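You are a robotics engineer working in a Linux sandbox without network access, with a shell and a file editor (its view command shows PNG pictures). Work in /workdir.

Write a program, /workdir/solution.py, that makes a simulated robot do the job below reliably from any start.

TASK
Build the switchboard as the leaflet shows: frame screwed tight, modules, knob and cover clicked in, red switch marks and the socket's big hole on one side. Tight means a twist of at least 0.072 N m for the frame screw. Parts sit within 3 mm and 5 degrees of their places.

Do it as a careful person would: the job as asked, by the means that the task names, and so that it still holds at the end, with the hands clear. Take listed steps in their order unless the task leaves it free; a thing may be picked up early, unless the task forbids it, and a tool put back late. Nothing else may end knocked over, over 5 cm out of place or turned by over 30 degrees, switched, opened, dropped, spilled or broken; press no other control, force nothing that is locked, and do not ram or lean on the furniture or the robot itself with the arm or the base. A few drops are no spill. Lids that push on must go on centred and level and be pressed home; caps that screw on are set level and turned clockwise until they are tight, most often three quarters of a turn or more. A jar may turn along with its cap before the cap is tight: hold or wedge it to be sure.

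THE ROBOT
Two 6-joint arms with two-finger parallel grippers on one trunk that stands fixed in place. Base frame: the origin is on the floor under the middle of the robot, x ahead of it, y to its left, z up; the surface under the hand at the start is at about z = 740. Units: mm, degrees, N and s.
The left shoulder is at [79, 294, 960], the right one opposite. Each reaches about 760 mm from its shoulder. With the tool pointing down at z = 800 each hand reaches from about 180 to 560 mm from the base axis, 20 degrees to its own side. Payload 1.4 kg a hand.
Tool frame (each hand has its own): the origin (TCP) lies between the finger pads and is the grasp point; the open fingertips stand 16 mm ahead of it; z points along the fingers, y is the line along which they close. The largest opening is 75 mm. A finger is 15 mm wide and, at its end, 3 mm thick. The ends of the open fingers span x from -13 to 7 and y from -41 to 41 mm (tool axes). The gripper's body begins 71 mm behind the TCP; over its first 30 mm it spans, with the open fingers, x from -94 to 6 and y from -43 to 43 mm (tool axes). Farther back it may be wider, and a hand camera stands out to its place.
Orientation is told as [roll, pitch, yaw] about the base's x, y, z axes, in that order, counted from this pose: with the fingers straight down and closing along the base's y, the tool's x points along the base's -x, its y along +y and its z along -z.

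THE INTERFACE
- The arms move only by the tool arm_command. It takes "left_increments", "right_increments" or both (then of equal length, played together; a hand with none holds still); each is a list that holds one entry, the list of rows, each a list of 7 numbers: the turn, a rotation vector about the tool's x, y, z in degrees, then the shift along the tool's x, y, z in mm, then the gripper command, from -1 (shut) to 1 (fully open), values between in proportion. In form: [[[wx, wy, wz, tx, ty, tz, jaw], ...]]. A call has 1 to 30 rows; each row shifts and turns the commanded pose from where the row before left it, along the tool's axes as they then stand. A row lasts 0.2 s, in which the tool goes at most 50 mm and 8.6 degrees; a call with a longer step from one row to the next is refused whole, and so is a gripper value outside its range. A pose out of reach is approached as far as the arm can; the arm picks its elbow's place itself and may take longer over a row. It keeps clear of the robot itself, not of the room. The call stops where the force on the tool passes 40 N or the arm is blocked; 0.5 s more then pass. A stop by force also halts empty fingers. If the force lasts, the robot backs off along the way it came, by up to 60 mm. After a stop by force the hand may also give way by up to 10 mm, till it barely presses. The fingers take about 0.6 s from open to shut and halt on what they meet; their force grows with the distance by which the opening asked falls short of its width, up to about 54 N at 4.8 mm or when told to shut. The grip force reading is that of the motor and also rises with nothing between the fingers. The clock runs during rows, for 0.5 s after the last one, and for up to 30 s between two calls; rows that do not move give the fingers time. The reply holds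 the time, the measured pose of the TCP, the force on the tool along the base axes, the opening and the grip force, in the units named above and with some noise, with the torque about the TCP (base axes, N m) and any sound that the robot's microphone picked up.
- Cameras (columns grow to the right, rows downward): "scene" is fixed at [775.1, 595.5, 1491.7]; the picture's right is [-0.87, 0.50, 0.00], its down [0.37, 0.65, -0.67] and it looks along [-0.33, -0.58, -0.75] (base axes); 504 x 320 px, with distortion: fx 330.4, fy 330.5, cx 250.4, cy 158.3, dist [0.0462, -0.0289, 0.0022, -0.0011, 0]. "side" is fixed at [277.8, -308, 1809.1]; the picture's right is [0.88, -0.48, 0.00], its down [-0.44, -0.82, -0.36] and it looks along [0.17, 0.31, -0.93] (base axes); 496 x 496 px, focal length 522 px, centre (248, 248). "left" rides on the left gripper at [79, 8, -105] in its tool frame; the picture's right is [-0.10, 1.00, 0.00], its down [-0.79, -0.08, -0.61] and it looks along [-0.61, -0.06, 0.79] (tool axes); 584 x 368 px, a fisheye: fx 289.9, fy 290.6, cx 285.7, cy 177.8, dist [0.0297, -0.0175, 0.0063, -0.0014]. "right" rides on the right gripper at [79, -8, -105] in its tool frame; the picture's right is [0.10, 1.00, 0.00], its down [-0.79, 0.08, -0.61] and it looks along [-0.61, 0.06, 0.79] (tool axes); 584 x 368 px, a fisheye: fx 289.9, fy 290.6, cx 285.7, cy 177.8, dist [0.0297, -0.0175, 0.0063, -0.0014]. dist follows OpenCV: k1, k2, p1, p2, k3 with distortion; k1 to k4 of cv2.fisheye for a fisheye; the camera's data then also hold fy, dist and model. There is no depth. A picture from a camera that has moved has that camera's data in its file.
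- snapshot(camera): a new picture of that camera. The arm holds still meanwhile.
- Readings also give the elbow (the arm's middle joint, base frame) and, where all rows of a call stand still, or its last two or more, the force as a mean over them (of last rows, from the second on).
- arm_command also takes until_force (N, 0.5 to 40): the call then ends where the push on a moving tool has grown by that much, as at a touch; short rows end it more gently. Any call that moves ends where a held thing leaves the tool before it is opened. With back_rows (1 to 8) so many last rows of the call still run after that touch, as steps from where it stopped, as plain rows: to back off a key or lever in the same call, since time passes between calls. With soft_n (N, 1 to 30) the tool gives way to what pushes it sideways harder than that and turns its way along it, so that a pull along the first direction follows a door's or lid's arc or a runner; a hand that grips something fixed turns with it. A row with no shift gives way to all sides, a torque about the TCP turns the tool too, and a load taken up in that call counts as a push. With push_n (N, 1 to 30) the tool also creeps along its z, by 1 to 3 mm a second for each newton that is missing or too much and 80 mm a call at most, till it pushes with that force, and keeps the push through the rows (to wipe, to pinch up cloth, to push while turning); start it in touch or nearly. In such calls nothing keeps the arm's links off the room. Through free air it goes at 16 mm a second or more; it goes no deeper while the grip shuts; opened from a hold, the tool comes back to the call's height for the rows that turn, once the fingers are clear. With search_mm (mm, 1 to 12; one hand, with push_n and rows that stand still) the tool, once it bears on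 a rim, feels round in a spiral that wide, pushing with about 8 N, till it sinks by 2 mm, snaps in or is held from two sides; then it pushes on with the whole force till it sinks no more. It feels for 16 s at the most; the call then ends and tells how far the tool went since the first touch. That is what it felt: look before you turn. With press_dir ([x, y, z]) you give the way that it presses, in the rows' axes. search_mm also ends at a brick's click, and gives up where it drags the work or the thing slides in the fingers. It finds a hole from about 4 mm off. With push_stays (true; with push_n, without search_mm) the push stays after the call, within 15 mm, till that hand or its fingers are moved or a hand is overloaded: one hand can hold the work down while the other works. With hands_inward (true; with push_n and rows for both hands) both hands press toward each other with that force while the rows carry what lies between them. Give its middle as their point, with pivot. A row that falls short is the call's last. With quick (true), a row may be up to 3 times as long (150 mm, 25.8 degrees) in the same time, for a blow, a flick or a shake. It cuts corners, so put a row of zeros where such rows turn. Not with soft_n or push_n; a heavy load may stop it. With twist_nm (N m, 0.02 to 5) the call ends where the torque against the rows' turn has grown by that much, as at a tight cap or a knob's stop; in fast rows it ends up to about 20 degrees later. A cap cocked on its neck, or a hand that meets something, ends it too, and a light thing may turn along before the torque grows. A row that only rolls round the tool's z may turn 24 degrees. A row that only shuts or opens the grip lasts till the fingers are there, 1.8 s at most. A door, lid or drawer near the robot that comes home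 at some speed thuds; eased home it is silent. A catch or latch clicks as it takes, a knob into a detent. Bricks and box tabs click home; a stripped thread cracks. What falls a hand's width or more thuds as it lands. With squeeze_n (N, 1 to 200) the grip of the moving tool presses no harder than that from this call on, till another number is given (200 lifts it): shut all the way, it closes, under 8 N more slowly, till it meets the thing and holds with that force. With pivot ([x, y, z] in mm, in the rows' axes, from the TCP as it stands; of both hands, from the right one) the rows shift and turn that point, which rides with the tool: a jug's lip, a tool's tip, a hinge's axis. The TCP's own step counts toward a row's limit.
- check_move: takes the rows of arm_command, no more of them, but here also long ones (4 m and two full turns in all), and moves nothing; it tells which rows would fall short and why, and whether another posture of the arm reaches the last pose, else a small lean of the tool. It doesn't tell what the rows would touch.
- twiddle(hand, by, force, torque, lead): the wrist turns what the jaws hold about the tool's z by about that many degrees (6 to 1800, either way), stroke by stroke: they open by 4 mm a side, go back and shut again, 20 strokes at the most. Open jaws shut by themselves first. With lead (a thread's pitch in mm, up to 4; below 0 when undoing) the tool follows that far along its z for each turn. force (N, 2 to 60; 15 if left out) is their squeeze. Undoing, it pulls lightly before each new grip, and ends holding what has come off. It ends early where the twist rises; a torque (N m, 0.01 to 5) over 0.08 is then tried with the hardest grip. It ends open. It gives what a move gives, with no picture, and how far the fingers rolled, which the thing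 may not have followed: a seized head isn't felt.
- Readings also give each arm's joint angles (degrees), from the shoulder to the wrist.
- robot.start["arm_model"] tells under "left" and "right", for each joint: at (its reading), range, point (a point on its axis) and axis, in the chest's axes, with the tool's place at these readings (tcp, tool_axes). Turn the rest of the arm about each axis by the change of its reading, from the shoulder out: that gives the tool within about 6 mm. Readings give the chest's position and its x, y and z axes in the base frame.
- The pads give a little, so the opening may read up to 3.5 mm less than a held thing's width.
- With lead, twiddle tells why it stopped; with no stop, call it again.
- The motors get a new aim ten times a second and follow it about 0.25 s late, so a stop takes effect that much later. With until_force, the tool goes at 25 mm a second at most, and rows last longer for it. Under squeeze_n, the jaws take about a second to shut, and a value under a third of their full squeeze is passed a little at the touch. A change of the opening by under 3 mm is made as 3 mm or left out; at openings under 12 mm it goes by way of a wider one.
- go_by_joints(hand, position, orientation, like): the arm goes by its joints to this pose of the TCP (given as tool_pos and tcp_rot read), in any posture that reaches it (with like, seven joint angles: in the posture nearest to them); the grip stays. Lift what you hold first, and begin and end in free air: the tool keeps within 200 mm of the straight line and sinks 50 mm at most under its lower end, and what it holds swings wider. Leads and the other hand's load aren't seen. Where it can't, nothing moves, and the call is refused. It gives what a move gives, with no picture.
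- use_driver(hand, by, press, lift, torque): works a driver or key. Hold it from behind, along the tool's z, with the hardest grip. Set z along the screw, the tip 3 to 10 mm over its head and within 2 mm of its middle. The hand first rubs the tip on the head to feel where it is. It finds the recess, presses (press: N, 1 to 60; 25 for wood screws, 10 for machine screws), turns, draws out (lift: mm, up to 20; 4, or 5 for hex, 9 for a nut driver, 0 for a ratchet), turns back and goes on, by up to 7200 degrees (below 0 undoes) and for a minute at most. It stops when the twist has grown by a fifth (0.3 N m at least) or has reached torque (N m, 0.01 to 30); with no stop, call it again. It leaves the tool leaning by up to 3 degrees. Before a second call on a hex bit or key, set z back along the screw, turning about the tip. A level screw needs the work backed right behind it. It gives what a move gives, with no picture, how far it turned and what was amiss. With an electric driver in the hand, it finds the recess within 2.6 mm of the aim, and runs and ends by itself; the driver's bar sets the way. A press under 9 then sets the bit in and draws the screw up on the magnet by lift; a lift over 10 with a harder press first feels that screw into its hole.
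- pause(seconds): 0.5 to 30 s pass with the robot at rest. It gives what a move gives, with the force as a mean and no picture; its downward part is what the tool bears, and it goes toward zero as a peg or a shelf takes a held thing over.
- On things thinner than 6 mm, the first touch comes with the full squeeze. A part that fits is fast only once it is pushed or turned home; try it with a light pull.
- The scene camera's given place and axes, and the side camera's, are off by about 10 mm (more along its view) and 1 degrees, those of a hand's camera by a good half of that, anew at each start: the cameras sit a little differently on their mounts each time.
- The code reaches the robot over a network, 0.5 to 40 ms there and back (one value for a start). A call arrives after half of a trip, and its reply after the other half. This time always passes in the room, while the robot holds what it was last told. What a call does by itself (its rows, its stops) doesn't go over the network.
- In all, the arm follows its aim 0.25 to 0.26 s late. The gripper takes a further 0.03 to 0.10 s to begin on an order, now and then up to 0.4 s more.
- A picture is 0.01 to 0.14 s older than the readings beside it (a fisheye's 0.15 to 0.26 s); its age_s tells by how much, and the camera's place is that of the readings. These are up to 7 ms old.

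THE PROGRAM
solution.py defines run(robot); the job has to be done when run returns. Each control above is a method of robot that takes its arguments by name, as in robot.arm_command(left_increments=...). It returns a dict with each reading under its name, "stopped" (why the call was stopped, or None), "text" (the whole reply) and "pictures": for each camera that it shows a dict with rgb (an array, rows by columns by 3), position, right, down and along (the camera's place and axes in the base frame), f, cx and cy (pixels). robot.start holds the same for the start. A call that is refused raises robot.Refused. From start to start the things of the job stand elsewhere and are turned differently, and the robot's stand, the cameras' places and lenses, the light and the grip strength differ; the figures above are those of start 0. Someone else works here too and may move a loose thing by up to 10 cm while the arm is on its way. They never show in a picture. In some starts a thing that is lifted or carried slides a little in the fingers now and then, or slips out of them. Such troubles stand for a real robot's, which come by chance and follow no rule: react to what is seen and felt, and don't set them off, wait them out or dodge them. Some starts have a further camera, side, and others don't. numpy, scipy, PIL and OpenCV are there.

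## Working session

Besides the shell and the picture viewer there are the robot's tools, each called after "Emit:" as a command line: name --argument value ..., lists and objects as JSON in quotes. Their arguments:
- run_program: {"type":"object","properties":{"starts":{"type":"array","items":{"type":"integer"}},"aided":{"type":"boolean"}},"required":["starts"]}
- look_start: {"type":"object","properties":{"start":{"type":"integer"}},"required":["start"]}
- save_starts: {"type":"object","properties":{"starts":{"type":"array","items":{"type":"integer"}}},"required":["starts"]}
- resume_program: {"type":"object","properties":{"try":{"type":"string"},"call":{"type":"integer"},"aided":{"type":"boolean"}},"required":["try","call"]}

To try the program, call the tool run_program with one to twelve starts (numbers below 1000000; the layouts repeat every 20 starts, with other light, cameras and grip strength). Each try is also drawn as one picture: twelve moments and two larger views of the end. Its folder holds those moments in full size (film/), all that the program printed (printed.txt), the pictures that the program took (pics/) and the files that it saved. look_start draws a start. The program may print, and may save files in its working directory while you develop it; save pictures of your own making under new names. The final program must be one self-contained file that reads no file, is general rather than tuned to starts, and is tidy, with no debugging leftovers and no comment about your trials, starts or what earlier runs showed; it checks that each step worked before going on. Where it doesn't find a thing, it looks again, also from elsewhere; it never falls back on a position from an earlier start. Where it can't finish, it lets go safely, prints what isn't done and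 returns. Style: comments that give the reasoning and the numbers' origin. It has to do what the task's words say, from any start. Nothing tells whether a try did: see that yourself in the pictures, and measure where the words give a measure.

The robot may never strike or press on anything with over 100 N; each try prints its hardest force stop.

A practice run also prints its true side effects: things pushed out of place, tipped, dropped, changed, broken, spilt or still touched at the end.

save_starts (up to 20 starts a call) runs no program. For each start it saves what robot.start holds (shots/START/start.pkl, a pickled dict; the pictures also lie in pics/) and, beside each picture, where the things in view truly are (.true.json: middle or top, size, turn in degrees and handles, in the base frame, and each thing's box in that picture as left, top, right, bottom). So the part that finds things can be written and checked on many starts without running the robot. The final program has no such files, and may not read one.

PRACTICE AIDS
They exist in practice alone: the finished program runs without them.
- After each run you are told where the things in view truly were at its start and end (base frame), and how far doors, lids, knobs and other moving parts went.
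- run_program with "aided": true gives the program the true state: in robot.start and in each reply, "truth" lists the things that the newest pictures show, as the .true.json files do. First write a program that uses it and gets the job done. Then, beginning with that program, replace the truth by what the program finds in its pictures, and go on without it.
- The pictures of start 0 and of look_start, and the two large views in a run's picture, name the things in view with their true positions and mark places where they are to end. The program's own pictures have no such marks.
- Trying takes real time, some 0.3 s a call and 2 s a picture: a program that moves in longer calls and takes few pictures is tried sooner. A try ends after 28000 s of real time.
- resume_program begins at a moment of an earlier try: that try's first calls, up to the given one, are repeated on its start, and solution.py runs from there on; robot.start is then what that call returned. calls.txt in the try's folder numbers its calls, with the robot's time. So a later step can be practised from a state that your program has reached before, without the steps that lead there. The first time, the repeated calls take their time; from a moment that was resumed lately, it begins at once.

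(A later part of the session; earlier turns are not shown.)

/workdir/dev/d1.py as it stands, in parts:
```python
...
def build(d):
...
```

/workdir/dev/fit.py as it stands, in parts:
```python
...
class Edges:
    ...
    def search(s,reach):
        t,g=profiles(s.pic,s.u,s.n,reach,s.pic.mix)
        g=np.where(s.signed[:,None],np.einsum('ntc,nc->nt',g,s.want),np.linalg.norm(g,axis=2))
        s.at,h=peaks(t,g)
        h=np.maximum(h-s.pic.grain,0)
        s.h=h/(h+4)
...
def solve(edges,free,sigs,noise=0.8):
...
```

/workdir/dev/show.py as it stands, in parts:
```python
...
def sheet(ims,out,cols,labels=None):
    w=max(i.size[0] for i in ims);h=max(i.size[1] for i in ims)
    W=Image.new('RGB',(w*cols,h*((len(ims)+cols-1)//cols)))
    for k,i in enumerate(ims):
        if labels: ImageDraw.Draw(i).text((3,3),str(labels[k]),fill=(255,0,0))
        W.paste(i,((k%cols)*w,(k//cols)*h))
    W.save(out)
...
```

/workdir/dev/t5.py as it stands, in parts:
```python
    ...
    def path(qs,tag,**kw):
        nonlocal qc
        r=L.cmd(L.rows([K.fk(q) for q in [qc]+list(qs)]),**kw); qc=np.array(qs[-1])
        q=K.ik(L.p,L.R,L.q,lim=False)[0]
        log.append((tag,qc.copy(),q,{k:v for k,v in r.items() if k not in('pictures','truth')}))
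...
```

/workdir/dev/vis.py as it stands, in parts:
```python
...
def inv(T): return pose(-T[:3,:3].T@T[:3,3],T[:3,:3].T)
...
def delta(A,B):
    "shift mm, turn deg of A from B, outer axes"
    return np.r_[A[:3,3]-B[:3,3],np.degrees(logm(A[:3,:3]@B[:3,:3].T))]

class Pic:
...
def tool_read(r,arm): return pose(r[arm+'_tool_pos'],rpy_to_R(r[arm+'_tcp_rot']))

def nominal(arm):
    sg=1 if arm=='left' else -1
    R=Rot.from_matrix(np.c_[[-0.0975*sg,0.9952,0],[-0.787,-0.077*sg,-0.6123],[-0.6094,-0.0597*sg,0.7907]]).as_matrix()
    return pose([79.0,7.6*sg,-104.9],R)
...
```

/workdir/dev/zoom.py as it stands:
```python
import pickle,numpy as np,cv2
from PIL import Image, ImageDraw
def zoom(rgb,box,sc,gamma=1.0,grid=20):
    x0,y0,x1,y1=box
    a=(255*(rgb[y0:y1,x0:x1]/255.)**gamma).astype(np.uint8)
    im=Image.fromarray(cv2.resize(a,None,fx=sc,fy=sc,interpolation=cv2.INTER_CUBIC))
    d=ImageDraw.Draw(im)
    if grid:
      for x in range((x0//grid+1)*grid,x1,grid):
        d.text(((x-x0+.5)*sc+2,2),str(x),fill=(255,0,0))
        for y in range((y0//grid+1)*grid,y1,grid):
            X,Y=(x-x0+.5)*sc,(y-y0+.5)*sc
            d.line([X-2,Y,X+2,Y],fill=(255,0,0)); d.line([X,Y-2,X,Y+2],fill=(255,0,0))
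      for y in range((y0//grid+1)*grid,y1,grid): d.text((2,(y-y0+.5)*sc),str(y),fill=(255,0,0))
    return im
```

View /workdir/m.png

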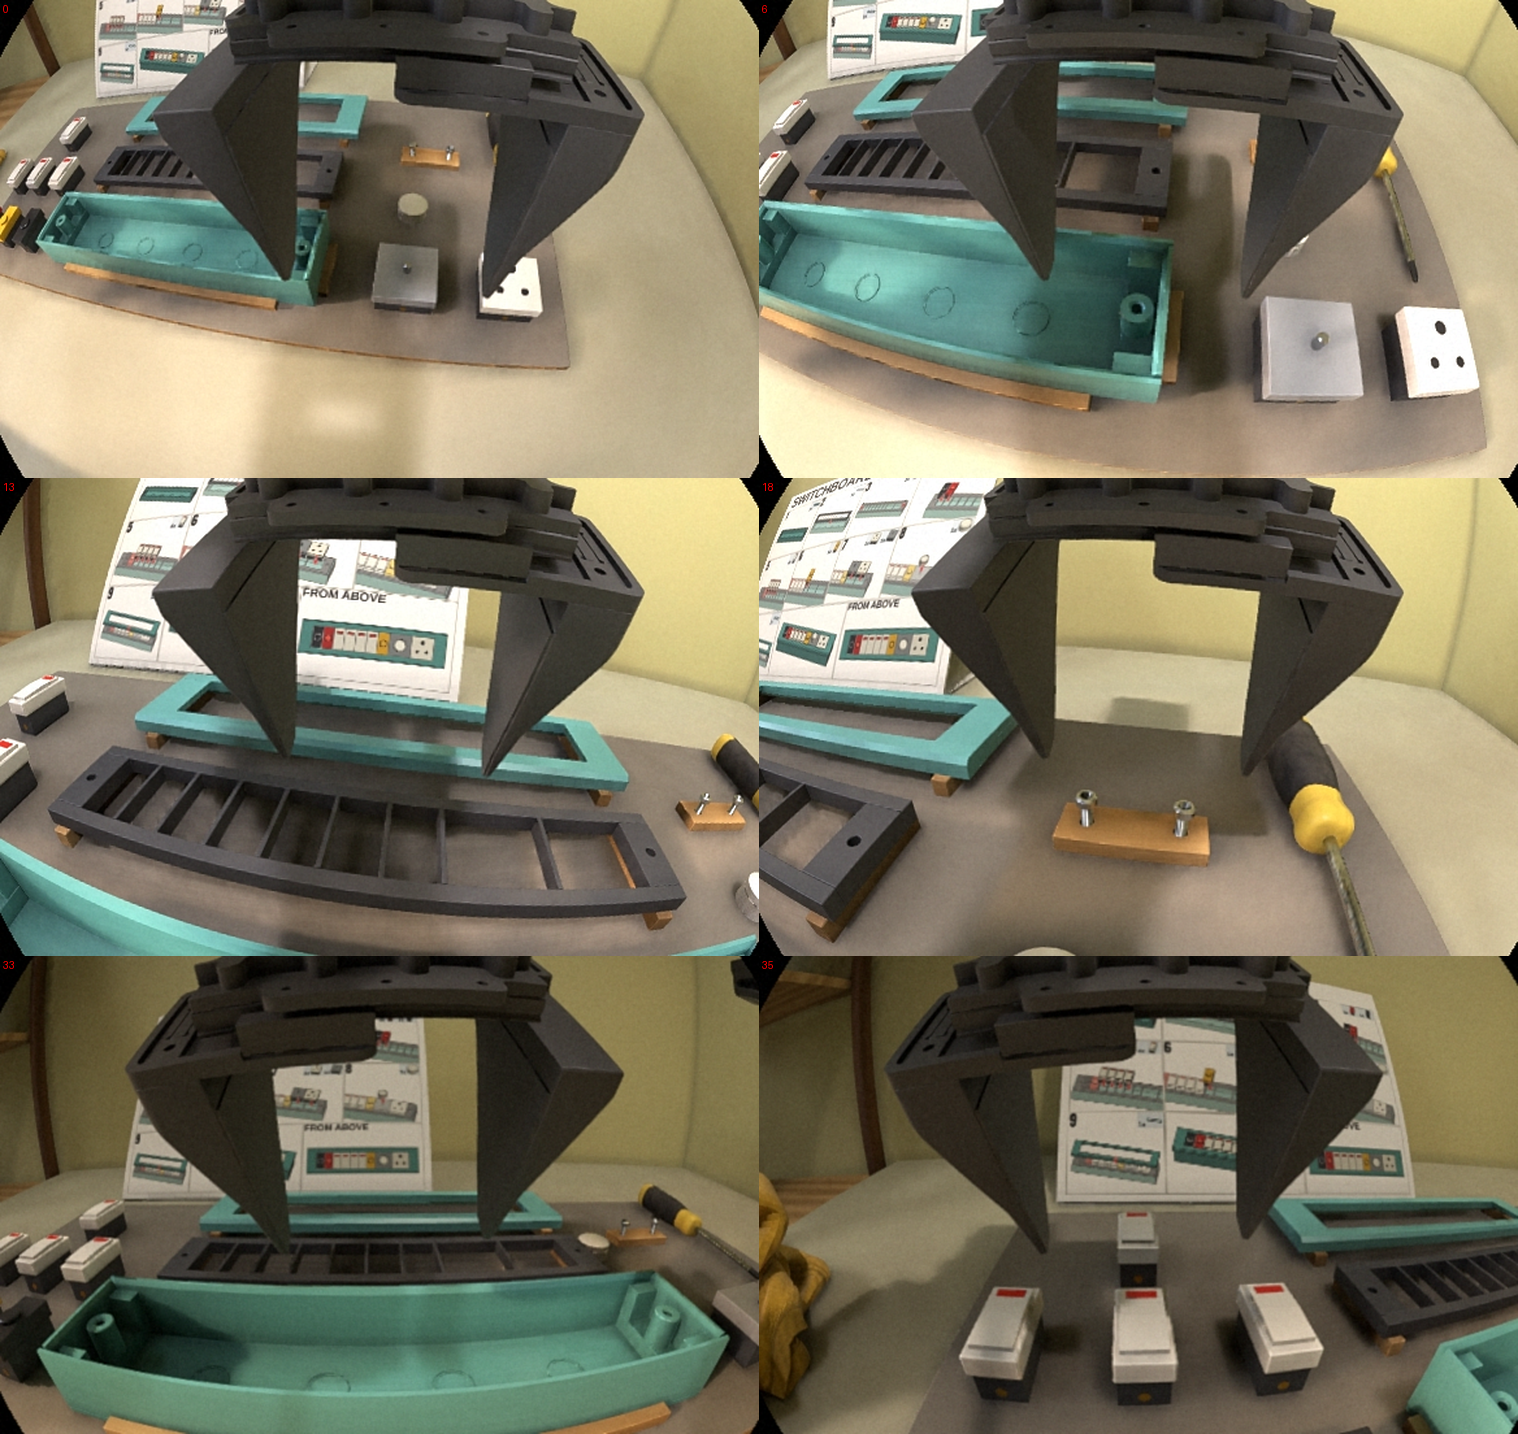

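```bash
cd /workdir; python3 - <<'E'
import pickle,numpy as np
st=pickle.load(open('shots/3/start.pkl','rb'))
np.set_printoptions(precision=3,suppress=True,linewidth=200)
for a in ('left','right'):
    m=st['arm_model'][a]
    for k,v in m.items(): print(a,k,np.array(v).tolist())
print({k:(v if k!='rgb' else v.shape) for k,v in st['pictures']['left'].items()})
print([k for k in st])
import sys; sys.path.insert(0,'dev')
from vis import *
for s in range(5):
    st=pickle.load(open(f'shots/{s}/start.pkl','rb'))
    print(delta(inv(tool_read(st,'left'))@Pic(st['pictures']['left']).read,nominal('left')), st['chest position'], st['arm_model']['left']['point'][0])
print({k:round(float(v),2) for k,v in pickle.load(open('dev/dims.pkl','rb')).items()})
V,M=pickle.load(open('dev/fingers.pkl','rb')); print(V)
E
```

```text
left at [-34.79, 4.54, 0.0, 102.1, 73.06, 90.68, -34.64]
left range [[-148.0, 173.0], [-88.0, 118.0], [0.0, 0.0], [2.0, 175.0], [-88.0, 88.0], [2.0, 178.0], [-118.0, 118.0]]
left point [[60.0, 300.0, -40.9], [76.4, 311.4, 0.0], [76.4, 311.4, 0.0], [93.6, 323.3, 263.2], [300.5, 467.1, 250.5], [333.2, 489.8, 176.7], [300.7, 467.8, 141.2]]
left axis [[0.0, 0.0, -1.0], [-0.5706, 0.8213, 0.0], [0.0, 0.0, 0.0], [-0.5706, 0.8213, 0.0], [-0.5706, 0.8213, 0.0], [0.8212, 0.5706, 0.0053], [0.0025, -0.0128, 0.9999]]
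left slides [False, False, False, False, False, False, False]
left tcp [256.4, 469.3, 10.3]
left tool_axes [[-1.0, -0.0027, 0.0024], [-0.0027, 0.9999, 0.0128], [-0.0025, 0.0128, -0.9999]]
right at [32.6, 18.32, 0.0, 84.99, 76.55, 89.72, 32.5]
right range [[-148.0, 173.0], [-88.0, 118.0], [0.0, 0.0], [2.0, 175.0], [-88.0, 88.0], [2.0, 178.0], [-118.0, 118.0]]
right point [[60.0, -300.0, -40.9], [76.8, -289.2, 0.0], [76.8, -289.2, 0.0], [146.8, -244.5, 250.6], [359.2, -108.6, 252.6], [392.7, -87.2, 178.7], [359.4, -108.3, 143.3]]
right axis [[0.0, 0.0, 1.0], [-0.5388, 0.8424, 0.0], [0.0, 0.0, 0.0], [-0.5388, 0.8424, 0.0], [-0.5388, 0.8424, 0.0], [-0.8424, -0.5388, -0.0024], [-0.0007, 0.0054, -1.0]]
right slides [False, False, False, False, False, False, False]
right tcp [315.3, -107.7, 12.3]
right tool_axes [[-1.0, -0.0018, 0.0007], [-0.0018, 1.0, 0.0054], [-0.0007, 0.0054, -1.0]]
{'position': array([ 177.3,  475. , 1076.7]), 'right': array([0.096, 0.995, 0.012]), 'down': array([ 0.789, -0.083,  0.609]), 'along': array([ 0.607, -0.049, -0.793]), 'f': 289.9, 'cx': 285.7, 'cy': 177.8, 'fy': 290.6, 'dist': array([ 0.03 , -0.018,  0.006, -0.001]), 'model': 'fisheye', 'age_s': 0.203, 'rgb': (368, 584, 3)}
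['stopped', 'text', 'time_s', 'left_tool_pos', 'left_tcp_rot', 'left_force', 'left_wrist_torque', 'left_grip_width', 'left_finger_force', 'left_joint angles', 'left_elbow', 'right_tool_pos', 'right_tcp_rot', 'right_force', 'right_wrist_torque', 'right_grip_width', 'right_finger_force', 'right_joint angles', 'right_elbow', 'chest position', 'chest axes', 'pictures', 'arm_model']
[ 0.448  0.439 -0.752  0.03  -0.008  0.039] [0.2, -0.0, 960.1] [60.0, 300.0, -40.9]
[ 0.105 -0.168 -0.955  0.033  0.034 -0.034] [0.1, -0.0, 959.8] [60.0, 300.0, -40.9]
[ 0.204  0.331 -0.849  0.03  -0.005 -0.039] [0.1, 0.0, 959.9] [60.0, 300.0, -40.9]
[ 0.265 -0.326 -1.281 -0.029  0.071  0.101] [0.1, 0.1, 960.1] [60.0, 300.0, -40.9]
[ 0.075  0.018 -1.066  0.025 -0.032  0.061] [0.1, 0.1, 960.0] [60.0, 300.0, -40.9]
{'cw': 72.32, 'cl': 323.85, 'ch': 39.46, 'wall': 0.03, 'wh': 37.0, 'hole': 147.66, 'boss': 15.68, 'bz': 32.85, 'bh': 5.22, 'padx': 22.12, 'pady': 140.86, 'pz': 33.09, 'fw': 61.99, 'fl': 313.29, 'fh': 9.12, 'sx': 44.51, 'sy': 136.1, 'rib': 0.28, 'pitch': 25.09, 'fd': 5.76, 'fhole': 147.64, 'vw': 81.88, 'vl': 331.66, 'vh': 10.61, 'wx': 52.48, 'wy': 275.22, 'vcz': 7.98, 'vcx': 74.09, 'bx': 43.12, 'by': 21.72, 'z0': 19.86, 'z1': 30.1, 'cx': 49.86, 'cy': 24.09, 'btn': 15.4, 'btnz': 32.97, 'ind': 32.29, 'rx': 40.47, 'ry': 19.05, 'rz': 33.47, 'mx': 15.3, 'msx': 5.48, 'msy': 13.97, 'wby': 46.27, 'wcy': 49.2, 'sh': 5.72, 'shz': 39.56, 'h1': 12.5, 'h1d': 8.57, 'h2x': -8.76, 'h2y': 10.51, 'h2d': 6.16, 'kd': 28.06, 'kh': 14.14, 'sd': 1.22, 'sz': 17.11, 'hd': 7.74, 'hz': 20.29, 'bw': 340.0, 'bl': 758.12, 'railx': 40.93, 'raill': 229.96, 'railw': 7.88, 'railh': 7.09, 'raily': 166.67, 'rails': 51.3, 'blx': 23.96, 'bly': 63.82, 'blz': 7.41}
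{'tI': array([ 4.576,  0.556, 17.005]), 'tO': array([ 6.691,  2.52 , 15.021]), 'O1': array([  6.599,   7.457, -12.157]), 'F1': array([-6.931, -0.347, 12.74 ]), 'F2': array([-50.027,   2.256, -34.954]), 'A2': array([  6.452,  23.57 , -50.254]), 'B2': array([  6.664,  23.242, -50.415]), 'B1': array([  6.518,   7.474, -12.06 ]), 'G2': array([-49.578,   2.059, -35.348]), 'tB': array([ 7.114,  2.231, 14.223]), 'RK': array([  7.165, -27.979, -64.308]), 'R1': array([  7.806,  -2.008, -64.637])}
```

```bash
mkdir -p /workdir/src; cd /workdir; cat > src/10_base.py <<'E'
"""Build the switchboard of the leaflet with two soft arms and their hand cameras."""
from collections import namedtuple

import cv2
import numpy as np
from scipy.spatial import ConvexHull
from scipy.spatial.transform import Rotation


class Trouble(Exception):
    """A step did not work out; the text says what was seen or felt."""


# ----------------------------------------------------------------------------
# Poses: 4 x 4 matrices, in mm and degrees
# ----------------------------------------------------------------------------

FINGERS_DOWN = np.diag([-1.0, 1.0, -1.0])  # the tool's axes at roll = pitch = yaw = 0


def turn(degrees):
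    """The rotation matrix of a rotation vector."""
    return cv2.Rodrigues(np.radians(np.asarray(degrees, float)))[0]


def angles(matrix):
    """The rotation vector of a rotation matrix."""
    return Rotation.from_matrix(matrix).as_rotvec(degrees=True)


def pose(place=(0, 0, 0), axes=None):
    result = np.eye(4)
    result[:3, 3] = place
    if axes is not None:
        result[:3, :3] = axes
    return result


def upright(x, y, z, yaw=0.0):
    return pose((x, y, z), turn((0, 0, yaw)))


def inverse(frame):
    return pose(-frame[:3, :3].T @ frame[:3, 3], frame[:3, :3].T)


def apply(frame, points):
    return np.asarray(points, float) @ frame[:3, :3].T + frame[:3, 3]


def moved(frame, step):
    """The frame after a shift and a turn (six numbers) along its own axes."""
    return frame @ pose(step[:3], turn(step[3:]))


def between(start, end):
    """The step that moved() needs to get from start to end."""
    step = inverse(start) @ end
    return np.r_[step[:3, 3], angles(step[:3, :3])]


def raised(frame, height):
    return pose((0, 0, height)) @ frame


def yaw_of(frame):
    return float(np.degrees(np.arctan2(frame[1, 0], frame[0, 0])))


def tilt_of(frame):
    return float(np.degrees(np.arccos(np.clip(frame[2, 2], -1, 1))))


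def norm(vector):
    return float(np.linalg.norm(vector))


def spread(*sigmas):
    """The covariance of independent errors."""
    return np.diag(np.square(np.array(sigmas, float)))


E
cat > src/20_shapes.py <<'E'
# ----------------------------------------------------------------------------
# The things, as boxes and upright cylinders
# ----------------------------------------------------------------------------

# Typical colours in neutral light.  Only the sense of their differences counts.
COLOURS = {
    'board': (122, 110, 102), 'teal': (85, 165, 152), 'dark': (66, 64, 68),
    'white': (225, 220, 212), 'grey': (152, 150, 154), 'red': (200, 48, 40),
    'yellow': (228, 182, 45), 'wood': (190, 135, 80), 'hole': (20, 20, 22),
    'steel': (150, 145, 135), 'core': (45, 45, 52),
}
MATERIALS = list(COLOURS)
PALETTE = np.array(list(COLOURS.values()), float)
STEEL = MATERIALS.index('steel')  # mirrors its surroundings: may look bright or dark
# Brightness, red against green, and yellow against blue.
OPPONENTS = np.array([[0.35, 0.45, 0.2], [1, -1, 0], [0.4, 0.4, -0.8]], np.float32)
TOP, ROUND = 2, 3  # kinds of face; 0 and 1 look along x and y


class Shape:
    """A rigid thing.  Its origin is in the middle of its foot, z points up.

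    boxes: (material, middle x, middle y, size x, size y, bottom, top)
    cylinders: (material, middle x, middle y, diameter, bottom, top)
    """

    def __init__(self, boxes=(), cylinders=(), pitch=1.0):
        box = np.array([b[1:] for b in boxes], float).reshape(-1, 6)
        self.low = np.c_[box[:, :2] - box[:, 2:4] / 2, box[:, 4]]
        self.high = np.c_[box[:, :2] + box[:, 2:4] / 2, box[:, 5]]
        rod = np.array([c[1:] for c in cylinders], float).reshape(-1, 5) * [1, 1, 0.5, 1, 1]
        self.rods = rod
        self.material = np.array([MATERIALS.index(p[0]) for p in [*boxes, *cylinders]])
        self.least = np.r_[self.low, np.c_[rod[:, :2] - rod[:, 2:3], rod[:, 3]]].min(0)
        self.most = np.r_[self.high, np.c_[rod[:, :2] + rod[:, 2:3], rod[:, 4]]].max(0)
        self.pitch = pitch  # distance between the points along an edge
        edges = [*self._box_edges(), *self._rims()]
        self.points = np.vstack([points for points, _ in edges])
        self.tangents = np.vstack([tangents for _, tangents in edges])

    def _box_edges(self):
        axis = np.eye(3)
        for low, high, material in zip(self.low, self.high, self.material):
            for along in range(3):
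                i, j = (along + 1) % 3, (along + 2) % 3
                places = np.arange(low[along] + 1, high[along] - 0.5, self.pitch)
                for side_i, side_j in ((0, 0), (0, 1), (1, 0), (1, 1)):
                    points = np.zeros((len(places), 3))
                    points[:, along] = places
                    points[:, i], points[:, j] = (low, high)[side_i][i], (low, high)[side_j][j]
                    out_i, out_j = (side_i - 0.5) * 0.1 * axis[i], (side_j - 0.5) * 0.1 * axis[j]
                    a, b, c = (self.inside(points + d)
                               for d in (out_i - out_j, out_j - out_i, out_i + out_j))
                    # Where two boxes join flush, or inside the solid, there is no edge.
                    flush = (c < 0) & (np.maximum(a, b) == material) & (np.minimum(a, b) < 0)
                    buried = (a >= 0) & (b >= 0) & (c >= 0)
                    points = points[~flush & ~buried]
                    yield points, np.tile(axis[along], (len(points), 1))

    def _rims(self):
        for x, y, radius, bottom, top in self.rods:
            count = max(16, int(2 * np.pi * radius / self.pitch))
            t = np.linspace(0, 2 * np.pi, count, endpoint=False)
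            for z in (top, bottom) if top - bottom > 0.5 else (top,):
                yield (np.c_[x + radius * np.cos(t), y + radius * np.sin(t), 0 * t + z],
                       np.c_[-np.sin(t), np.cos(t), 0 * t])

    def inside(self, points):
        """The material at each point, or -1."""
        rod, z = self.rods, points[:, 2:]
        in_box = ((points[:, None] > self.low) & (points[:, None] < self.high)).all(2)
        in_rod = np.linalg.norm(points[:, None, :2] - rod[:, :2], axis=2) < rod[:, 2]
        hits = np.c_[in_box, in_rod & (z > rod[:, 3]) & (z < rod[:, 4])]
        return np.where(hits.any(1), self.material[hits.argmax(1)], -1)

    def edges(self, eye):
        """Edge points and their directions, with the cylinders' outlines from that eye."""
        points, tangents = [self.points], [self.tangents]
        for x, y, radius, bottom, top in self.rods:
            away = eye[:2] - [x, y]
            z = np.arange(bottom + 0.7, top - 0.5, self.pitch)
            for side in (-1, 1) if norm(away) > radius else ():
                t = np.arctan2(away[1], away[0]) + side * np.arccos(radius / norm(away)) + 0 * z
                points.append(np.c_[x + radius * np.cos(t), y + radius * np.sin(t), z])
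                tangents.append(np.tile([0, 0, 1.0], (len(z), 1)))
        return np.vstack(points), np.vstack(tangents)

    def hit(self, eye, rays):
        """For each ray: the distance to the first face met, its material and its kind."""
        distance = np.full(len(rays), np.inf)
        material, face = np.zeros((2, len(rays)), int)
        slope = 1 / np.where(np.abs(rays) < 1e-9, 1e-9, rays)
        a, b = (self.least - eye) * slope, (self.most - eye) * slope
        leave = np.maximum(a, b).min(1)
        near = np.flatnonzero((np.minimum(a, b).max(1) <= leave) & (leave > 0))
        if not len(near):
            return distance, material, face
        rays, slope = rays[near], slope[near]
        a, b = (self.low - eye) * slope[:, None], (self.high - eye) * slope[:, None]
        enter, leave = np.minimum(a, b).max(2), np.maximum(a, b).min(2)
        faces = np.minimum(a, b).argmax(2)
        if len(self.rods):
            rod = self.rods
            offset = eye[:2] - rod[:, :2]
            square = (rays[:, :2] ** 2).sum(1)[:, None] + 1e-12
            middle = -rays[:, :2] @ offset.T / square
            half = middle ** 2 - ((offset ** 2).sum(1) - rod[:, 2] ** 2) / square
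            half = np.sign(half) * np.sqrt(np.abs(half))
            a, b = (rod[:, 3] - eye[2]) * slope[:, 2:], (rod[:, 4] - eye[2]) * slope[:, 2:]
            enter = np.c_[enter, np.maximum(middle - half, np.minimum(a, b))]
            leave = np.c_[leave, np.minimum(middle + half, np.maximum(a, b))]
            faces = np.c_[faces, np.where(np.minimum(a, b) > middle - half, TOP, ROUND)]
        enter = np.where((enter <= leave) & (enter > 0), enter, np.inf)
        first = np.arange(len(near)), enter.argmin(1)
        distance[near], face[near] = enter[first], faces[first]
        material[near] = self.material[first[1]]
        return distance, material, face


# The sizes below were measured by fitting these shapes to hand camera pictures.
# Case, frame and cover have their length along y; the narrow slots lie toward +y.
SIDES = (-1, 1)
HOLE_Y = 147.7      # the screw holes, from the middle
BOSS_TOP = 33.0     # the frame rests on bosses and corner pads of this height
FRAME_HEIGHT = 9.0
CORE_HEIGHT = 20.0  # a module's core goes through its slot; its cap rests on the frame
CAP_TOP = 30.0
SCREW_SHANK, SCREW_TOP = 17.0, 21.0
RIBS = [112.5 - 25 * k for k in range(7)] + [-87.5]


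def module(material, width=24, boxes=(), cylinders=()):
    return Shape([('core', 0, 0, 43.6, width - 2.2, 0, CORE_HEIGHT),
                  (material, 0, 0, 50, width, CORE_HEIGHT, CAP_TOP), *boxes], cylinders)


SHAPES = {
    'case': Shape(
        [('teal', 0, 0, 71, 323, 0, 3)]
        + [('teal', s * 34, 0, 4, 324, 0, 38) for s in SIDES]
        + [('teal', s * 35, 0, 2, 324, 38, 40) for s in SIDES]
        + [('teal', 0, s * 160, 71, 4, 0, 38) for s in SIDES]
        + [('teal', 0, s * 161, 71, 2, 38, 40) for s in SIDES]
        + [('teal', s * 28, t * 150.5, 12, 19, 0, BOSS_TOP) for s in SIDES for t in SIDES],
        [('teal', 0, s * HOLE_Y, 16, 0, BOSS_TOP) for s in SIDES]
        + [('hole', 0, s * HOLE_Y, 5, BOSS_TOP, BOSS_TOP + 0.05) for s in SIDES], 1.5),
    'rails': Shape(
        [('wood', s * 41, 0, 8, 230, 0, 7.3) for s in SIDES]
        + [('wood', 0, s * 166.7, 51, 8, 0, 7.3) for s in SIDES], pitch=2),
    'frame': Shape(
        [('dark', s * 26.65, 0, 8.7, 314, 0, FRAME_HEIGHT) for s in SIDES]
        + [('dark', 0, s * 146.65, 62, 20.7, 0, FRAME_HEIGHT) for s in SIDES]
        + [('dark', 0, y, 46, 2.4, 0, FRAME_HEIGHT) for y in RIBS],
        [('hole', 0, s * HOLE_Y, 5.6, FRAME_HEIGHT, FRAME_HEIGHT + 0.05) for s in SIDES], 1.5),
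    'cover': Shape(
        [('teal', s * 33.1, 0, 13.8, 332, 0, 7.8) for s in SIDES]
        + [('teal', s * 31.6, 0, 10.8, 332, 0, 10.5) for s in SIDES]
        + [('teal', 0, s * 151.85, 74, 28.3, 0, 10.5) for s in SIDES], pitch=1.5),
    'fuse': module('dark', cylinders=[('dark', 0, 0, 15.4, CAP_TOP, 33)]),
    'indicator': module('red', cylinders=[('red', 0, 0, 15.4, CAP_TOP, 32.3)]),
    'bell': module('yellow', cylinders=[('yellow', 0, 0, 15.4, CAP_TOP, 33)]),
    # The red mark and the big hole lie toward +x.
    'switch': module('white', boxes=[('white', 0, 0, 40.5, 19, CAP_TOP, 33.5),
                                     ('red', 15.3, 0, 5.5, 14, 33.5, 33.6)]),
    'socket': module('white', 49, cylinders=[
        ('hole', x, y, diameter, CAP_TOP, CAP_TOP + 0.05)
        for x, y, diameter in ((12.5, 0, 8.5), (-8.8, 10.5, 6), (-8.8, -10.5, 6))]),
    'dimmer': module('grey', 49, cylinders=[('steel', 0, 0, 6, CAP_TOP, 40)]),
    'knob': Shape(cylinders=[('white', 0, 0, 28, 0, 14.3)]),
    'screw': Shape(cylinders=[('steel', 0, 0, 5, 0, SCREW_SHANK),
                              ('steel', 0, 0, 9, SCREW_SHANK, SCREW_TOP)], pitch=0.6),
    'block': Shape([('wood', 0, 0, 24, 64, 0, 7.4)]),
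}

# The hand, measured likewise.  A finger's points are given along the tool's x, outward
# from its pad, and along the tool's z.
FINGER_TIP = np.array([4.6, 0.0, 17.0])  # lowest when the tool stands or leans forward
FINGER_OUTLINE = np.array([(-49.8, 2.15, -35.1), (-6.9, -0.35, 12.7), (4.6, 0.55, 17.0),
                           (6.9, 2.4, 14.6), (6.55, 7.46, -12.1), (6.55, 23.4, -50.3)])
# Hulls, a millimetre too large, of what the hand hides from its camera.
FINGER_HULLS = [ConvexHull(points).equations for points in (
    [(8, -0.8, 17.5), (8, 3.6, 16.5), (-8.5, -0.8, 14), (-8.5, 3.6, 14),
     (8, 8.8, -12), (8, -0.8, -12), (-30, 8.8, -12), (-30, -0.8, -12)],
    [(8, 8.8, -12), (8, -0.8, -12), (-30, 8.8, -12), (-30, -0.8, -12), (8, 25, -50),
     (8, 27, -72), (8, -0.8, -72), (-84, 1, -72), (-84, 27, -72), (-64, 25, -50)])]
PALM_HULL = ConvexHull([(x, y, z) for x in (9, -94) for y in (-52, 52)
                        for z in (-62.5, -100)]).equations


def hand_hit(tool, width, eye, rays):
    """For each ray the distance to the hand."""
    eye, rays = apply(inverse(tool), eye), rays @ tool[:3, :3]
    distance = np.full(len(rays), np.inf)
    pieces = [(hull, side, width / 2) for hull in FINGER_HULLS for side in SIDES]
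    for hull, side, outward in pieces + [(PALM_HULL, 1, 0)]:
        mirror = np.array([1, side, 1])
        rate = (rays * mirror) @ hull[:, :3].T
        gap = hull[:, :3] @ (eye * mirror - [0, outward, 0]) + hull[:, 3]
        at = -gap / np.where(np.abs(rate) < 1e-9, 1e-9, rate)
        enter = np.where(rate < 0, at, -np.inf).max(1)
        leave = np.where(rate > 0, at, np.inf).min(1)
        distance = np.where((enter <= leave) & (enter > 0), np.minimum(distance, enter), distance)
    return distance


E
cat > src/30_pictures.py <<'E'
# ----------------------------------------------------------------------------
# Pictures, and fitting shapes to their edges
# ----------------------------------------------------------------------------

def sample(image, pixels):
    """The image between its pixels."""
    flat = pixels.reshape(-1, 2).astype(np.float32)
    height, width = image.shape[:2]
    x, y = np.clip(flat[:, 0], 0, width - 1.001), np.clip(flat[:, 1], 0, height - 1.001)
    i, j = x.astype(int), y.astype(int)
    a, b = (x - i)[:, None], (y - j)[:, None]
    image = image.reshape(height, width, -1)
    values = ((image[j, i] * (1 - a) + image[j, i + 1] * a) * (1 - b)
              + (image[j + 1, i] * (1 - a) + image[j + 1, i + 1] * a) * b)
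    return values.reshape(pixels.shape[:-1] + (-1,))


class Picture:
    """One picture with its lens.  pose is the camera's: x right, y down, z along the view."""

    def __init__(self, data):
        self.rgb = data['rgb']
        self.size = np.array(self.rgb.shape[1::-1])
        self.focus = np.array([data['f'], data.get('fy', data['f'])])
        self.centre = np.array([data['cx'], data['cy']])
        self.fisheye = data.get('model') == 'fisheye'
        self.dist = np.array(data.get('dist', np.zeros(5)), float)
        axes = Rotation.from_matrix(np.c_[data['right'], data['down'], data['along']])
        self.pose = pose(data['position'], axes.as_matrix())
        self.mount = None  # a hand camera's pose in its tool frame
        self.width = None  # and the opening of that hand
        smooth = cv2.GaussianBlur(self.rgb.astype(np.float32), (0, 0), 0.6)
        self.image = smooth @ OPPONENTS.T
        steps = self.image[::2, 2::2] - self.image[::2, :-2:2]
        self.grain = 0.5 * float(np.median(np.linalg.norm(steps, axis=2)))

    def project(self, points, camera=None):
        camera = self.pose if camera is None else camera
        x, y, z = np.moveaxis((points - camera[:3, 3]) @ camera[:3, :3], -1, 0)
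        k = self.dist
        if self.fisheye:
            radius = np.hypot(x, y) + 1e-9
            angle = np.arctan2(radius, z)
            gain = angle * np.polyval([*k[3::-1], 1], np.minimum(angle ** 2, 2.0)) / radius
            flat = x * gain, y * gain
        else:
            x, y = x / np.maximum(z, 1e-3), y / np.maximum(z, 1e-3)
            square = np.minimum(x * x + y * y, 1.5)
            gain = np.polyval([k[4], k[1], k[0], 1], square)
            flat = (x * gain + 2 * k[2] * x * y + k[3] * (square + 2 * x * x),
                    y * gain + 2 * k[3] * x * y + k[2] * (square + 2 * y * y))
        return np.stack(flat, -1) * self.focus + self.centre

    def rays(self, pixels):
        flat = (pixels - self.centre) / self.focus
        if self.fisheye:
            radius = np.linalg.norm(flat, axis=1) + 1e-12
            angle = radius
            for _ in range(4):
                angle = radius / np.polyval([*self.dist[3::-1], 1], angle ** 2)
            rays = np.c_[flat * (np.sin(angle) / radius)[:, None], np.cos(angle)]
        else:
            if len(flat):
                flat = cv2.undistortPoints(flat[:, None], np.eye(3), self.dist)[:, 0]
            rays = np.c_[flat, np.ones(len(flat))]
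            rays /= np.linalg.norm(rays, axis=1)[:, None]
        return rays @ self.pose[:3, :3].T

    def shows(self, pixels):
        """Which pixels lie in the picture; a fisheye's corners are black."""
        inside = ((pixels > 4) & (pixels < self.size - 5)).all(-1)
        if self.fisheye:
            inside &= np.linalg.norm((pixels - self.centre) / self.focus, axis=-1) < 1.02
        return inside

    def hand_distance(self, rays):
        if self.mount is None:
            return np.full(len(rays), np.inf)
        return hand_hit(self.pose @ inverse(self.mount), self.width, self.pose[:3, 3], rays)

    def cast(self, rays, things):
        """What each ray meets: distance, material and kind of face; -1 is the own hand."""
        distance = self.hand_distance(rays)
        material = np.where(np.isfinite(distance), -1, MATERIALS.index('board'))
        face = np.full(len(rays), TOP)
        for thing in things:
            eye = apply(inverse(thing.pose), self.pose[:3, 3])
            found = thing.shape.hit(eye, rays @ thing.pose[:3, :3])
            nearer = found[0] < distance
            for known, new in zip((distance, material, face), found):
                known[nearer] = new[nearer]
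        return distance, material, face

    def slopes(self, pixels, normals, reach):
        """The colour's slope along each normal, every half pixel up to reach."""
        steps = np.arange(-reach - 1, reach + 1.25, 0.5)
        line = pixels[:, None] + steps[:, None] * normals[:, None]
        beside = (normals[:, ::-1] * [1, -1])[:, None]
        colour = sum(sample(self.image, line + k * beside) for k in (-1, 0, 1)) / 3
        return steps[1:-1], colour[:, 2:] - colour[:, :-2]


def peaks(steps, values, keep=4):
    """Places and heights of the highest maxima in each row, by a parabola through three."""
    a, b, c = values[:, :-2], values[:, 1:-1], values[:, 2:]
    heights = np.where((b > a) & (b >= c) & (b > 0), b, 0)
    places = steps[1:-1] + 0.25 * (a - c) / np.minimum(a - 2 * b + c, -1e-6)
    best = np.argsort(-heights, 1)[:, :keep]
    heights = np.take_along_axis(heights, best, 1)
    return np.where(heights > 0, np.take_along_axis(places, best, 1), 0), heights


def nearest_peak(offsets, strengths, sigma):
    """A soft choice among each row's peaks: the likely offset, and its support."""
    weights = strengths * np.exp(-0.5 * (offsets / sigma) ** 2)
    support = weights.sum(1)
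    return (weights * offsets).sum(1) / (support + 1e-12), support


class Outline:
    """The edge points of one thing that a picture should show, about gap pixels apart."""

    def __init__(self, picture, thing, scene, gap=2.5, most=450):
        self.picture, self.thing = picture, thing
        eye = picture.pose[:3, 3]
        points, tangents = thing.shape.edges(apply(inverse(thing.pose), eye))
        world = apply(thing.pose, points)
        pixels = picture.project(world)
        along = picture.project(apply(thing.pose, points + 0.1 * tangents)) - pixels
        scale = np.linalg.norm(along, axis=1) / 0.1 + 1e-9
        walked = np.cumsum(np.minimum(1, scale * thing.shape.pitch / gap))
        use = np.flatnonzero(picture.shows(pixels) & (np.diff(np.floor(walked), prepend=0) > 0))
        distance = np.linalg.norm(world[use] - eye, axis=1)
        rays = (world[use] - eye) / distance[:, None]
        use = use[picture.cast(rays, scene)[0] > distance - 0.4]
        if len(use) > most:
            use = use[np.linspace(0, len(use) - 1, most).astype(int)]
        pixels, normals = pixels[use], along[use, ::-1] * [10, -10] / scale[use, None]

        # What lies on either side tells whether the edge shows and which way the colour steps.
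        beside = pixels + np.array([0.9, -0.9, 2.6, -2.6])[:, None, None] * normals
        _, material, face = picture.cast(picture.rays(beside.reshape(-1, 2)), scene)
        material, face = material.reshape(4, -1), face.reshape(4, -1)
        colour = PALETTE[material] * np.where(face == TOP, 1, 0.72)[..., None]  # sides are dimmer
        step = (colour[0] - colour[1]) @ OPPONENTS.T
        size = np.linalg.norm(step, axis=1) + 1e-9
        signed = (material[0] != material[1]) & (size > 22) & (material[:2] != STEEL).all(0)
        # An edge of unknown sense would be taken for a close neighbour, so it must stand alone.
        alone = ((material[:2] == material[2:]) & (face[:2] == face[2:])).all(0)
        differs = (material[0] != material[1]) | (face[0] != face[1])
        keep = (material[:2] >= 0).all(0) & (signed | (differs & alone))
        self.points, self.pixels, self.normals = points[use][keep], pixels[keep], normals[keep]
        self.signed, self.step = signed[keep], (step / size[:, None])[keep]
        self.places = self.strengths = None

    def search(self, reach):
        """Collect the picture's edges within reach pixels of each point."""
        steps, slope = self.picture.slopes(self.pixels, self.normals, reach)
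        slope = np.where(self.signed[:, None], np.einsum('ntc,nc->nt', slope, self.step),
                         np.linalg.norm(slope, axis=2))
        self.places, heights = peaks(steps, slope)
        heights = np.maximum(heights - self.picture.grain, 0)
        self.strengths = heights / (heights + 4)
        return self

    def match(self, sigma):
        now = self.picture.project(apply(self.thing.pose, self.points))
        shift = ((now - self.pixels) * self.normals).sum(1)
        return nearest_peak(self.places - shift[:, None], self.strengths, sigma)

    def quality(self):
        """The share of the points that lie on an edge of the picture."""
        return float((self.match(0.7)[1] > 0.2).mean()) if len(self.points) else 0.0

    def gains(self, frame):
        """How far each point crosses its edge for a step of the thing along frame's axes."""
        world = apply(self.thing.pose, self.points)
        pixels = self.picture.project(world)
        rates = np.stack([((self.picture.project(world + 0.01 * axis) - pixels)
                           * self.normals).sum(1) / 0.01 for axis in frame[:3, :3].T], 1)
        return np.c_[rates, np.radians(np.cross(apply(inverse(frame), world), rates))]

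    def gains_of(self, mover):
        """The same for a step of the thing itself or of the camera."""
        if mover is self.picture:
            return -self.gains(mover.pose)
        return self.gains(mover.pose) if mover is self.thing else np.zeros((len(self.points), 6))


def rough_fit(outlines, mover, covariance, count=2400):
    """Move a thing or a camera to the best of many poses drawn from its covariance."""
    picture, reach = outlines[0].picture, 60
    gains, pixels, normals, steps = (np.vstack(part) for part in zip(*[
        (o.gains_of(mover)[o.signed], o.pixels[o.signed], o.normals[o.signed], o.step[o.signed])
        for o in outlines]))
    if len(gains) < 8:
        return
    few = slice(None, None, 1 + len(gains) // 250)
    gains = gains[few]
    line = pixels[few, None] + np.arange(-reach, reach + 1)[:, None] * normals[few, None]
    colour = sample(cv2.GaussianBlur(picture.image, (0, 0), 1.3), line)
    colour = np.einsum('ntc,nc->nt', colour, steps[few])
    merit = np.pad(np.tanh((colour[:, 4:] - colour[:, :-4]) / 35), ((0, 0), (2, 2)))
    random = np.random.default_rng(0)
    root = np.linalg.cholesky(covariance)
    tries = random.standard_normal((count, 6))
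    for scatter in (0.35, 0.2, 0.12, 0.07, 0.04, 0):
        at = np.clip(np.rint(tries @ (gains @ root).T) + reach, 0, 2 * reach).astype(int)
        score = merit[np.arange(len(gains)), at].mean(1) - 0.003 * (tries ** 2).sum(1)
        best = tries[np.argsort(-score)[:count // 30]]
        tries = np.repeat(best, 30, 0) + scatter * random.standard_normal((count, 6))
        tries[::30] = best
    mover.pose = moved(mover.pose, root @ best[0])


def fine_fit(outlines, movers, priors, covariance, sigmas):
    """Gauss-Newton on the movers' poses, with a shrinking tolerance; returns their covariance."""
    stiffness = np.linalg.inv(covariance)
    for sigma in sigmas:
        normal = stiffness.copy()
        pull = -stiffness @ np.concatenate([between(p, m.pose) for p, m in zip(priors, movers)])
        for outline in outlines:
            offsets, support = outline.match(sigma)
            weights = support / (support + 0.15) / max(0.8, 0.7 * sigma) ** 2
            # Points along an edge share their errors: many count for no more than sixty.
            weights *= 60 / (60 + len(weights))
            gains = np.hstack([outline.gains_of(mover) for mover in movers])
            normal += gains.T @ (gains * weights[:, None])
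            pull += gains.T @ (weights * offsets)
        for mover, step in zip(movers, np.linalg.solve(normal, pull).reshape(-1, 6)):
            mover.pose = moved(mover.pose, step)
    return np.linalg.inv(normal)


def fit_mount(pictures, nominal):
    """Find a hand camera's true place from the fingers' outlines in its pictures."""
    corners = list(zip(FINGER_OUTLINE, FINGER_OUTLINE[1:], (20, 4, 2, 14, 20)))
    points = np.vstack([np.linspace(a, b, count + 2)[1:-1] for a, b, count in corners])
    tangents = np.vstack([np.tile((b - a) / norm(b - a), (count, 1)) for a, b, count in corners])
    sides = np.repeat(SIDES, len(points))[:, None]
    mirror = np.c_[np.ones_like(sides), sides, np.ones_like(sides)]

    def outline(picture, mount):
        places = np.tile(points + [0, picture.width / 2, 0], (2, 1)) * mirror
        pixels = picture.project(places, mount)
        along = picture.project(places + 0.1 * np.tile(tangents, (2, 1)) * mirror, mount) - pixels
        outward = along[:, ::-1] * [1, -1] * sides / np.linalg.norm(along, axis=1)[:, None]
        return places, pixels, outward

    # The mount is off by some 5 mm and half a degree.  The fingers are darker than most else.
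    shifts = np.stack(np.meshgrid(*[np.arange(-12, 12.1, 1.5)] * 3), -1).reshape(-1, 3)
    score = np.zeros(len(shifts))
    for picture in pictures:
        places, _, outward = outline(picture, nominal)
        pixels = picture.project(places[::2] - shifts[:, None], nominal)
        bright = cv2.GaussianBlur(picture.image[..., 0], (0, 0), 1.5)
        contrast = sample(bright, pixels + 2 * outward[::2]) - sample(bright, pixels - 2 * outward[::2])
        score += np.tanh(contrast[..., 0] / 30).mean(1)
    mount = pose(shifts[score.argmax()]) @ nominal
    stiffness = np.linalg.inv(spread(5, 5, 5, 0.45, 0.45, 0.45))
    for sigma in (3, 2, 2, 1.5, 1, 1, 0.7, 0.7):
        normal, pull = stiffness.copy(), -stiffness @ between(nominal, mount)
        for picture in pictures:
            places, pixels, outward = outline(picture, mount)
            steps, slope = picture.slopes(pixels, outward, 7)
            offsets, heights = peaks(steps, slope[..., 0])
            offsets, support = nearest_peak(offsets, heights / (heights + 8), sigma)
            weights = support / (support + 0.1) / 0.6 ** 2
            gains = np.stack([((picture.project(places, moved(mount, 0.01 * step)) - pixels)
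                               * outward).sum(1) / 0.01 for step in np.eye(6)], 1)
            normal += gains.T @ (gains * weights[:, None])
            pull += gains.T @ (weights * offsets)
        mount = moved(mount, np.linalg.solve(normal, pull))
    return mount


E
cat > build.sh <<'E'
#!/bin/bash
# build.sh [extra dev files]: concatenates src/ (+ dev files) into solution.py and lib.py
cd /workdir; cat src/*.py > dev/lib.py; cat src/*.py "$@" > solution.py
E
chmod +x build.sh; ./build.sh; cat > dev/m1.py <<'E'
from lib import *
import pickle,time
np.set_printoptions(precision=2,suppress=True,linewidth=200)
V,M=pickle.load(open('fingers.pkl','rb'))
def tool(r,a): return pose(r[a+'_tool_pos'],Rotation.from_euler('xyz',r[a+'_tcp_rot'],degrees=True).as_matrix()@FINGERS_DOWN)
for s in range(20):
    st=pickle.load(open(f'../shots/{s}/start.pkl','rb'))
    for a in ('left','right'):
        P=Picture(st['pictures'][a]); P.width=st[a+'_grip_width']; t=time.time()
        m=fit_mount([P],inverse(tool(st,a))@P.pose)
        tip=apply(inverse(m),FINGER_TIP)-apply(inverse(M[(s,a)]),FINGER_TIP)
        print(s,a,tip,round(time.time()-t,2),end=' | ')
    print()
E
cd dev; python3 m1.py
```

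```text
0 left [ 0.04 -0.06  0.02] 0.06 | 0 right [ 0.05  0.02 -0.01] 0.04 | 
1 left [ 0.11 -0.2   0.08] 0.04 | 1 right [ 0.02 -0.04  0.09] 0.04 | 
2 left [ 0.    0.03 -0.13] 0.04 | 2 right [ 0.03 -0.03  0.01] 0.04 | 
3 left [-0.01 -0.01 -0.02] 0.04 | 3 right [-0.    0.09 -0.35] 0.04 | 
4 left [ 0.   -0.01  0.03] 0.04 | 4 right [-0.01 -0.04  0.07] 0.04 | 
5 left [ 0.03  0.01 -0.05] 0.04 | 5 right [-0.03  0.01 -0.04] 0.04 | 
6 left [-0.01 -0.02  0.06] 0.04 | 6 right [ 0.01 -0.05  0.15] 0.04 | 
7 left [ 0.01 -0.01  0.08] 0.04 | 7 right [-0.   -0.   -0.01] 0.04 | 
8 left [ 0.02 -0.03  0.11] 0.04 | 8 right [-0.02 -0.02  0.04] 0.04 | 
9 left [-0.01 -0.06  0.21] 0.04 | 9 right [-0.01 -0.07  0.18] 0.04 | 
10 left [-0.01 -0.02  0.05] 0.04 | 10 right [-0.01  0.04 -0.2 ] 0.04 | 
11 left [-0.01 -0.03  0.  ] 0.04 | 11 right [-0.08  0.02 -0.18] 0.04 | 
12 left [ 0.02 -0.03  0.1 ] 0.04 | 12 right [-0.   -0.03  0.05] 0.04 | 
13 left [ 0.01 -0.05  0.2 ] 0.04 | 13 right [ 1.23  1.15 -4.06] 0.04 | 
14 left [ 0.02 -0.07  0.18] 0.04 | 14 right [-0.01  0.03 -0.18] 0.04 | 
15 left [ 0.   -0.01 -0.06] 0.04 | 15 right [-0.02 -0.02  0.11] 0.04 | 
16 left [ 0.    0.01 -0.01] 0.04 | 16 right [ 0.01  0.   -0.23] 0.04 | 
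17 left [-0.01 -0.03  0.02] 0.04 | 17 right [-0.05 -0.03  0.08] 0.04 | 
18 left [-0.01 -0.01 -0.04] 0.05 | 18 right [-0.07 -0.05  0.16] 0.04 | 
19 left [ 0.02 -0.   -0.05] 0.04 | 19 right [-0.01  0.04 -0.23] 0.04 | 
```

```bash
cd /workdir/dev; cat > m2.py <<'E'
from lib import *
import pickle
from zoom import *; from show import sheet
V,M=pickle.load(open('fingers.pkl','rb'))
def tool(r,a): return pose(r[a+'_tool_pos'],Rotation.from_euler('xyz',r[a+'_tcp_rot'],degrees=True).as_matrix()@FINGERS_DOWN)
st=pickle.load(open('../shots/13/start.pkl','rb')); a='right'
P=Picture(st['pictures'][a]); P.width=75; nom=inverse(tool(st,a))@P.pose
ims=[]
for m in (fit_mount([P],nom),M[(13,a)]):
    print(between(nom,m))
    im=zoom(P.rgb,(80,120,480,320),2.2,0.8,0); d=ImageDraw.Draw(im)
    for s in (-1,1):
        u=(P.project((FINGER_OUTLINE+[0,37.5,0])*[1,s,1],m)-[80,120]+.5)*2.2
        d.line([tuple(x) for x in u],fill=(255,0,0))
    ims.append(im)
sheet(ims,'../m.png',1)
E
python3 m2.py
```

```text
[-1.18474889 10.35705365  4.23742253 -0.73795171 -0.13498248  0.10848603]
[ 1.24617963 10.07494725 -0.06351039 -1.29903512 -0.61874381  0.12138635]
```

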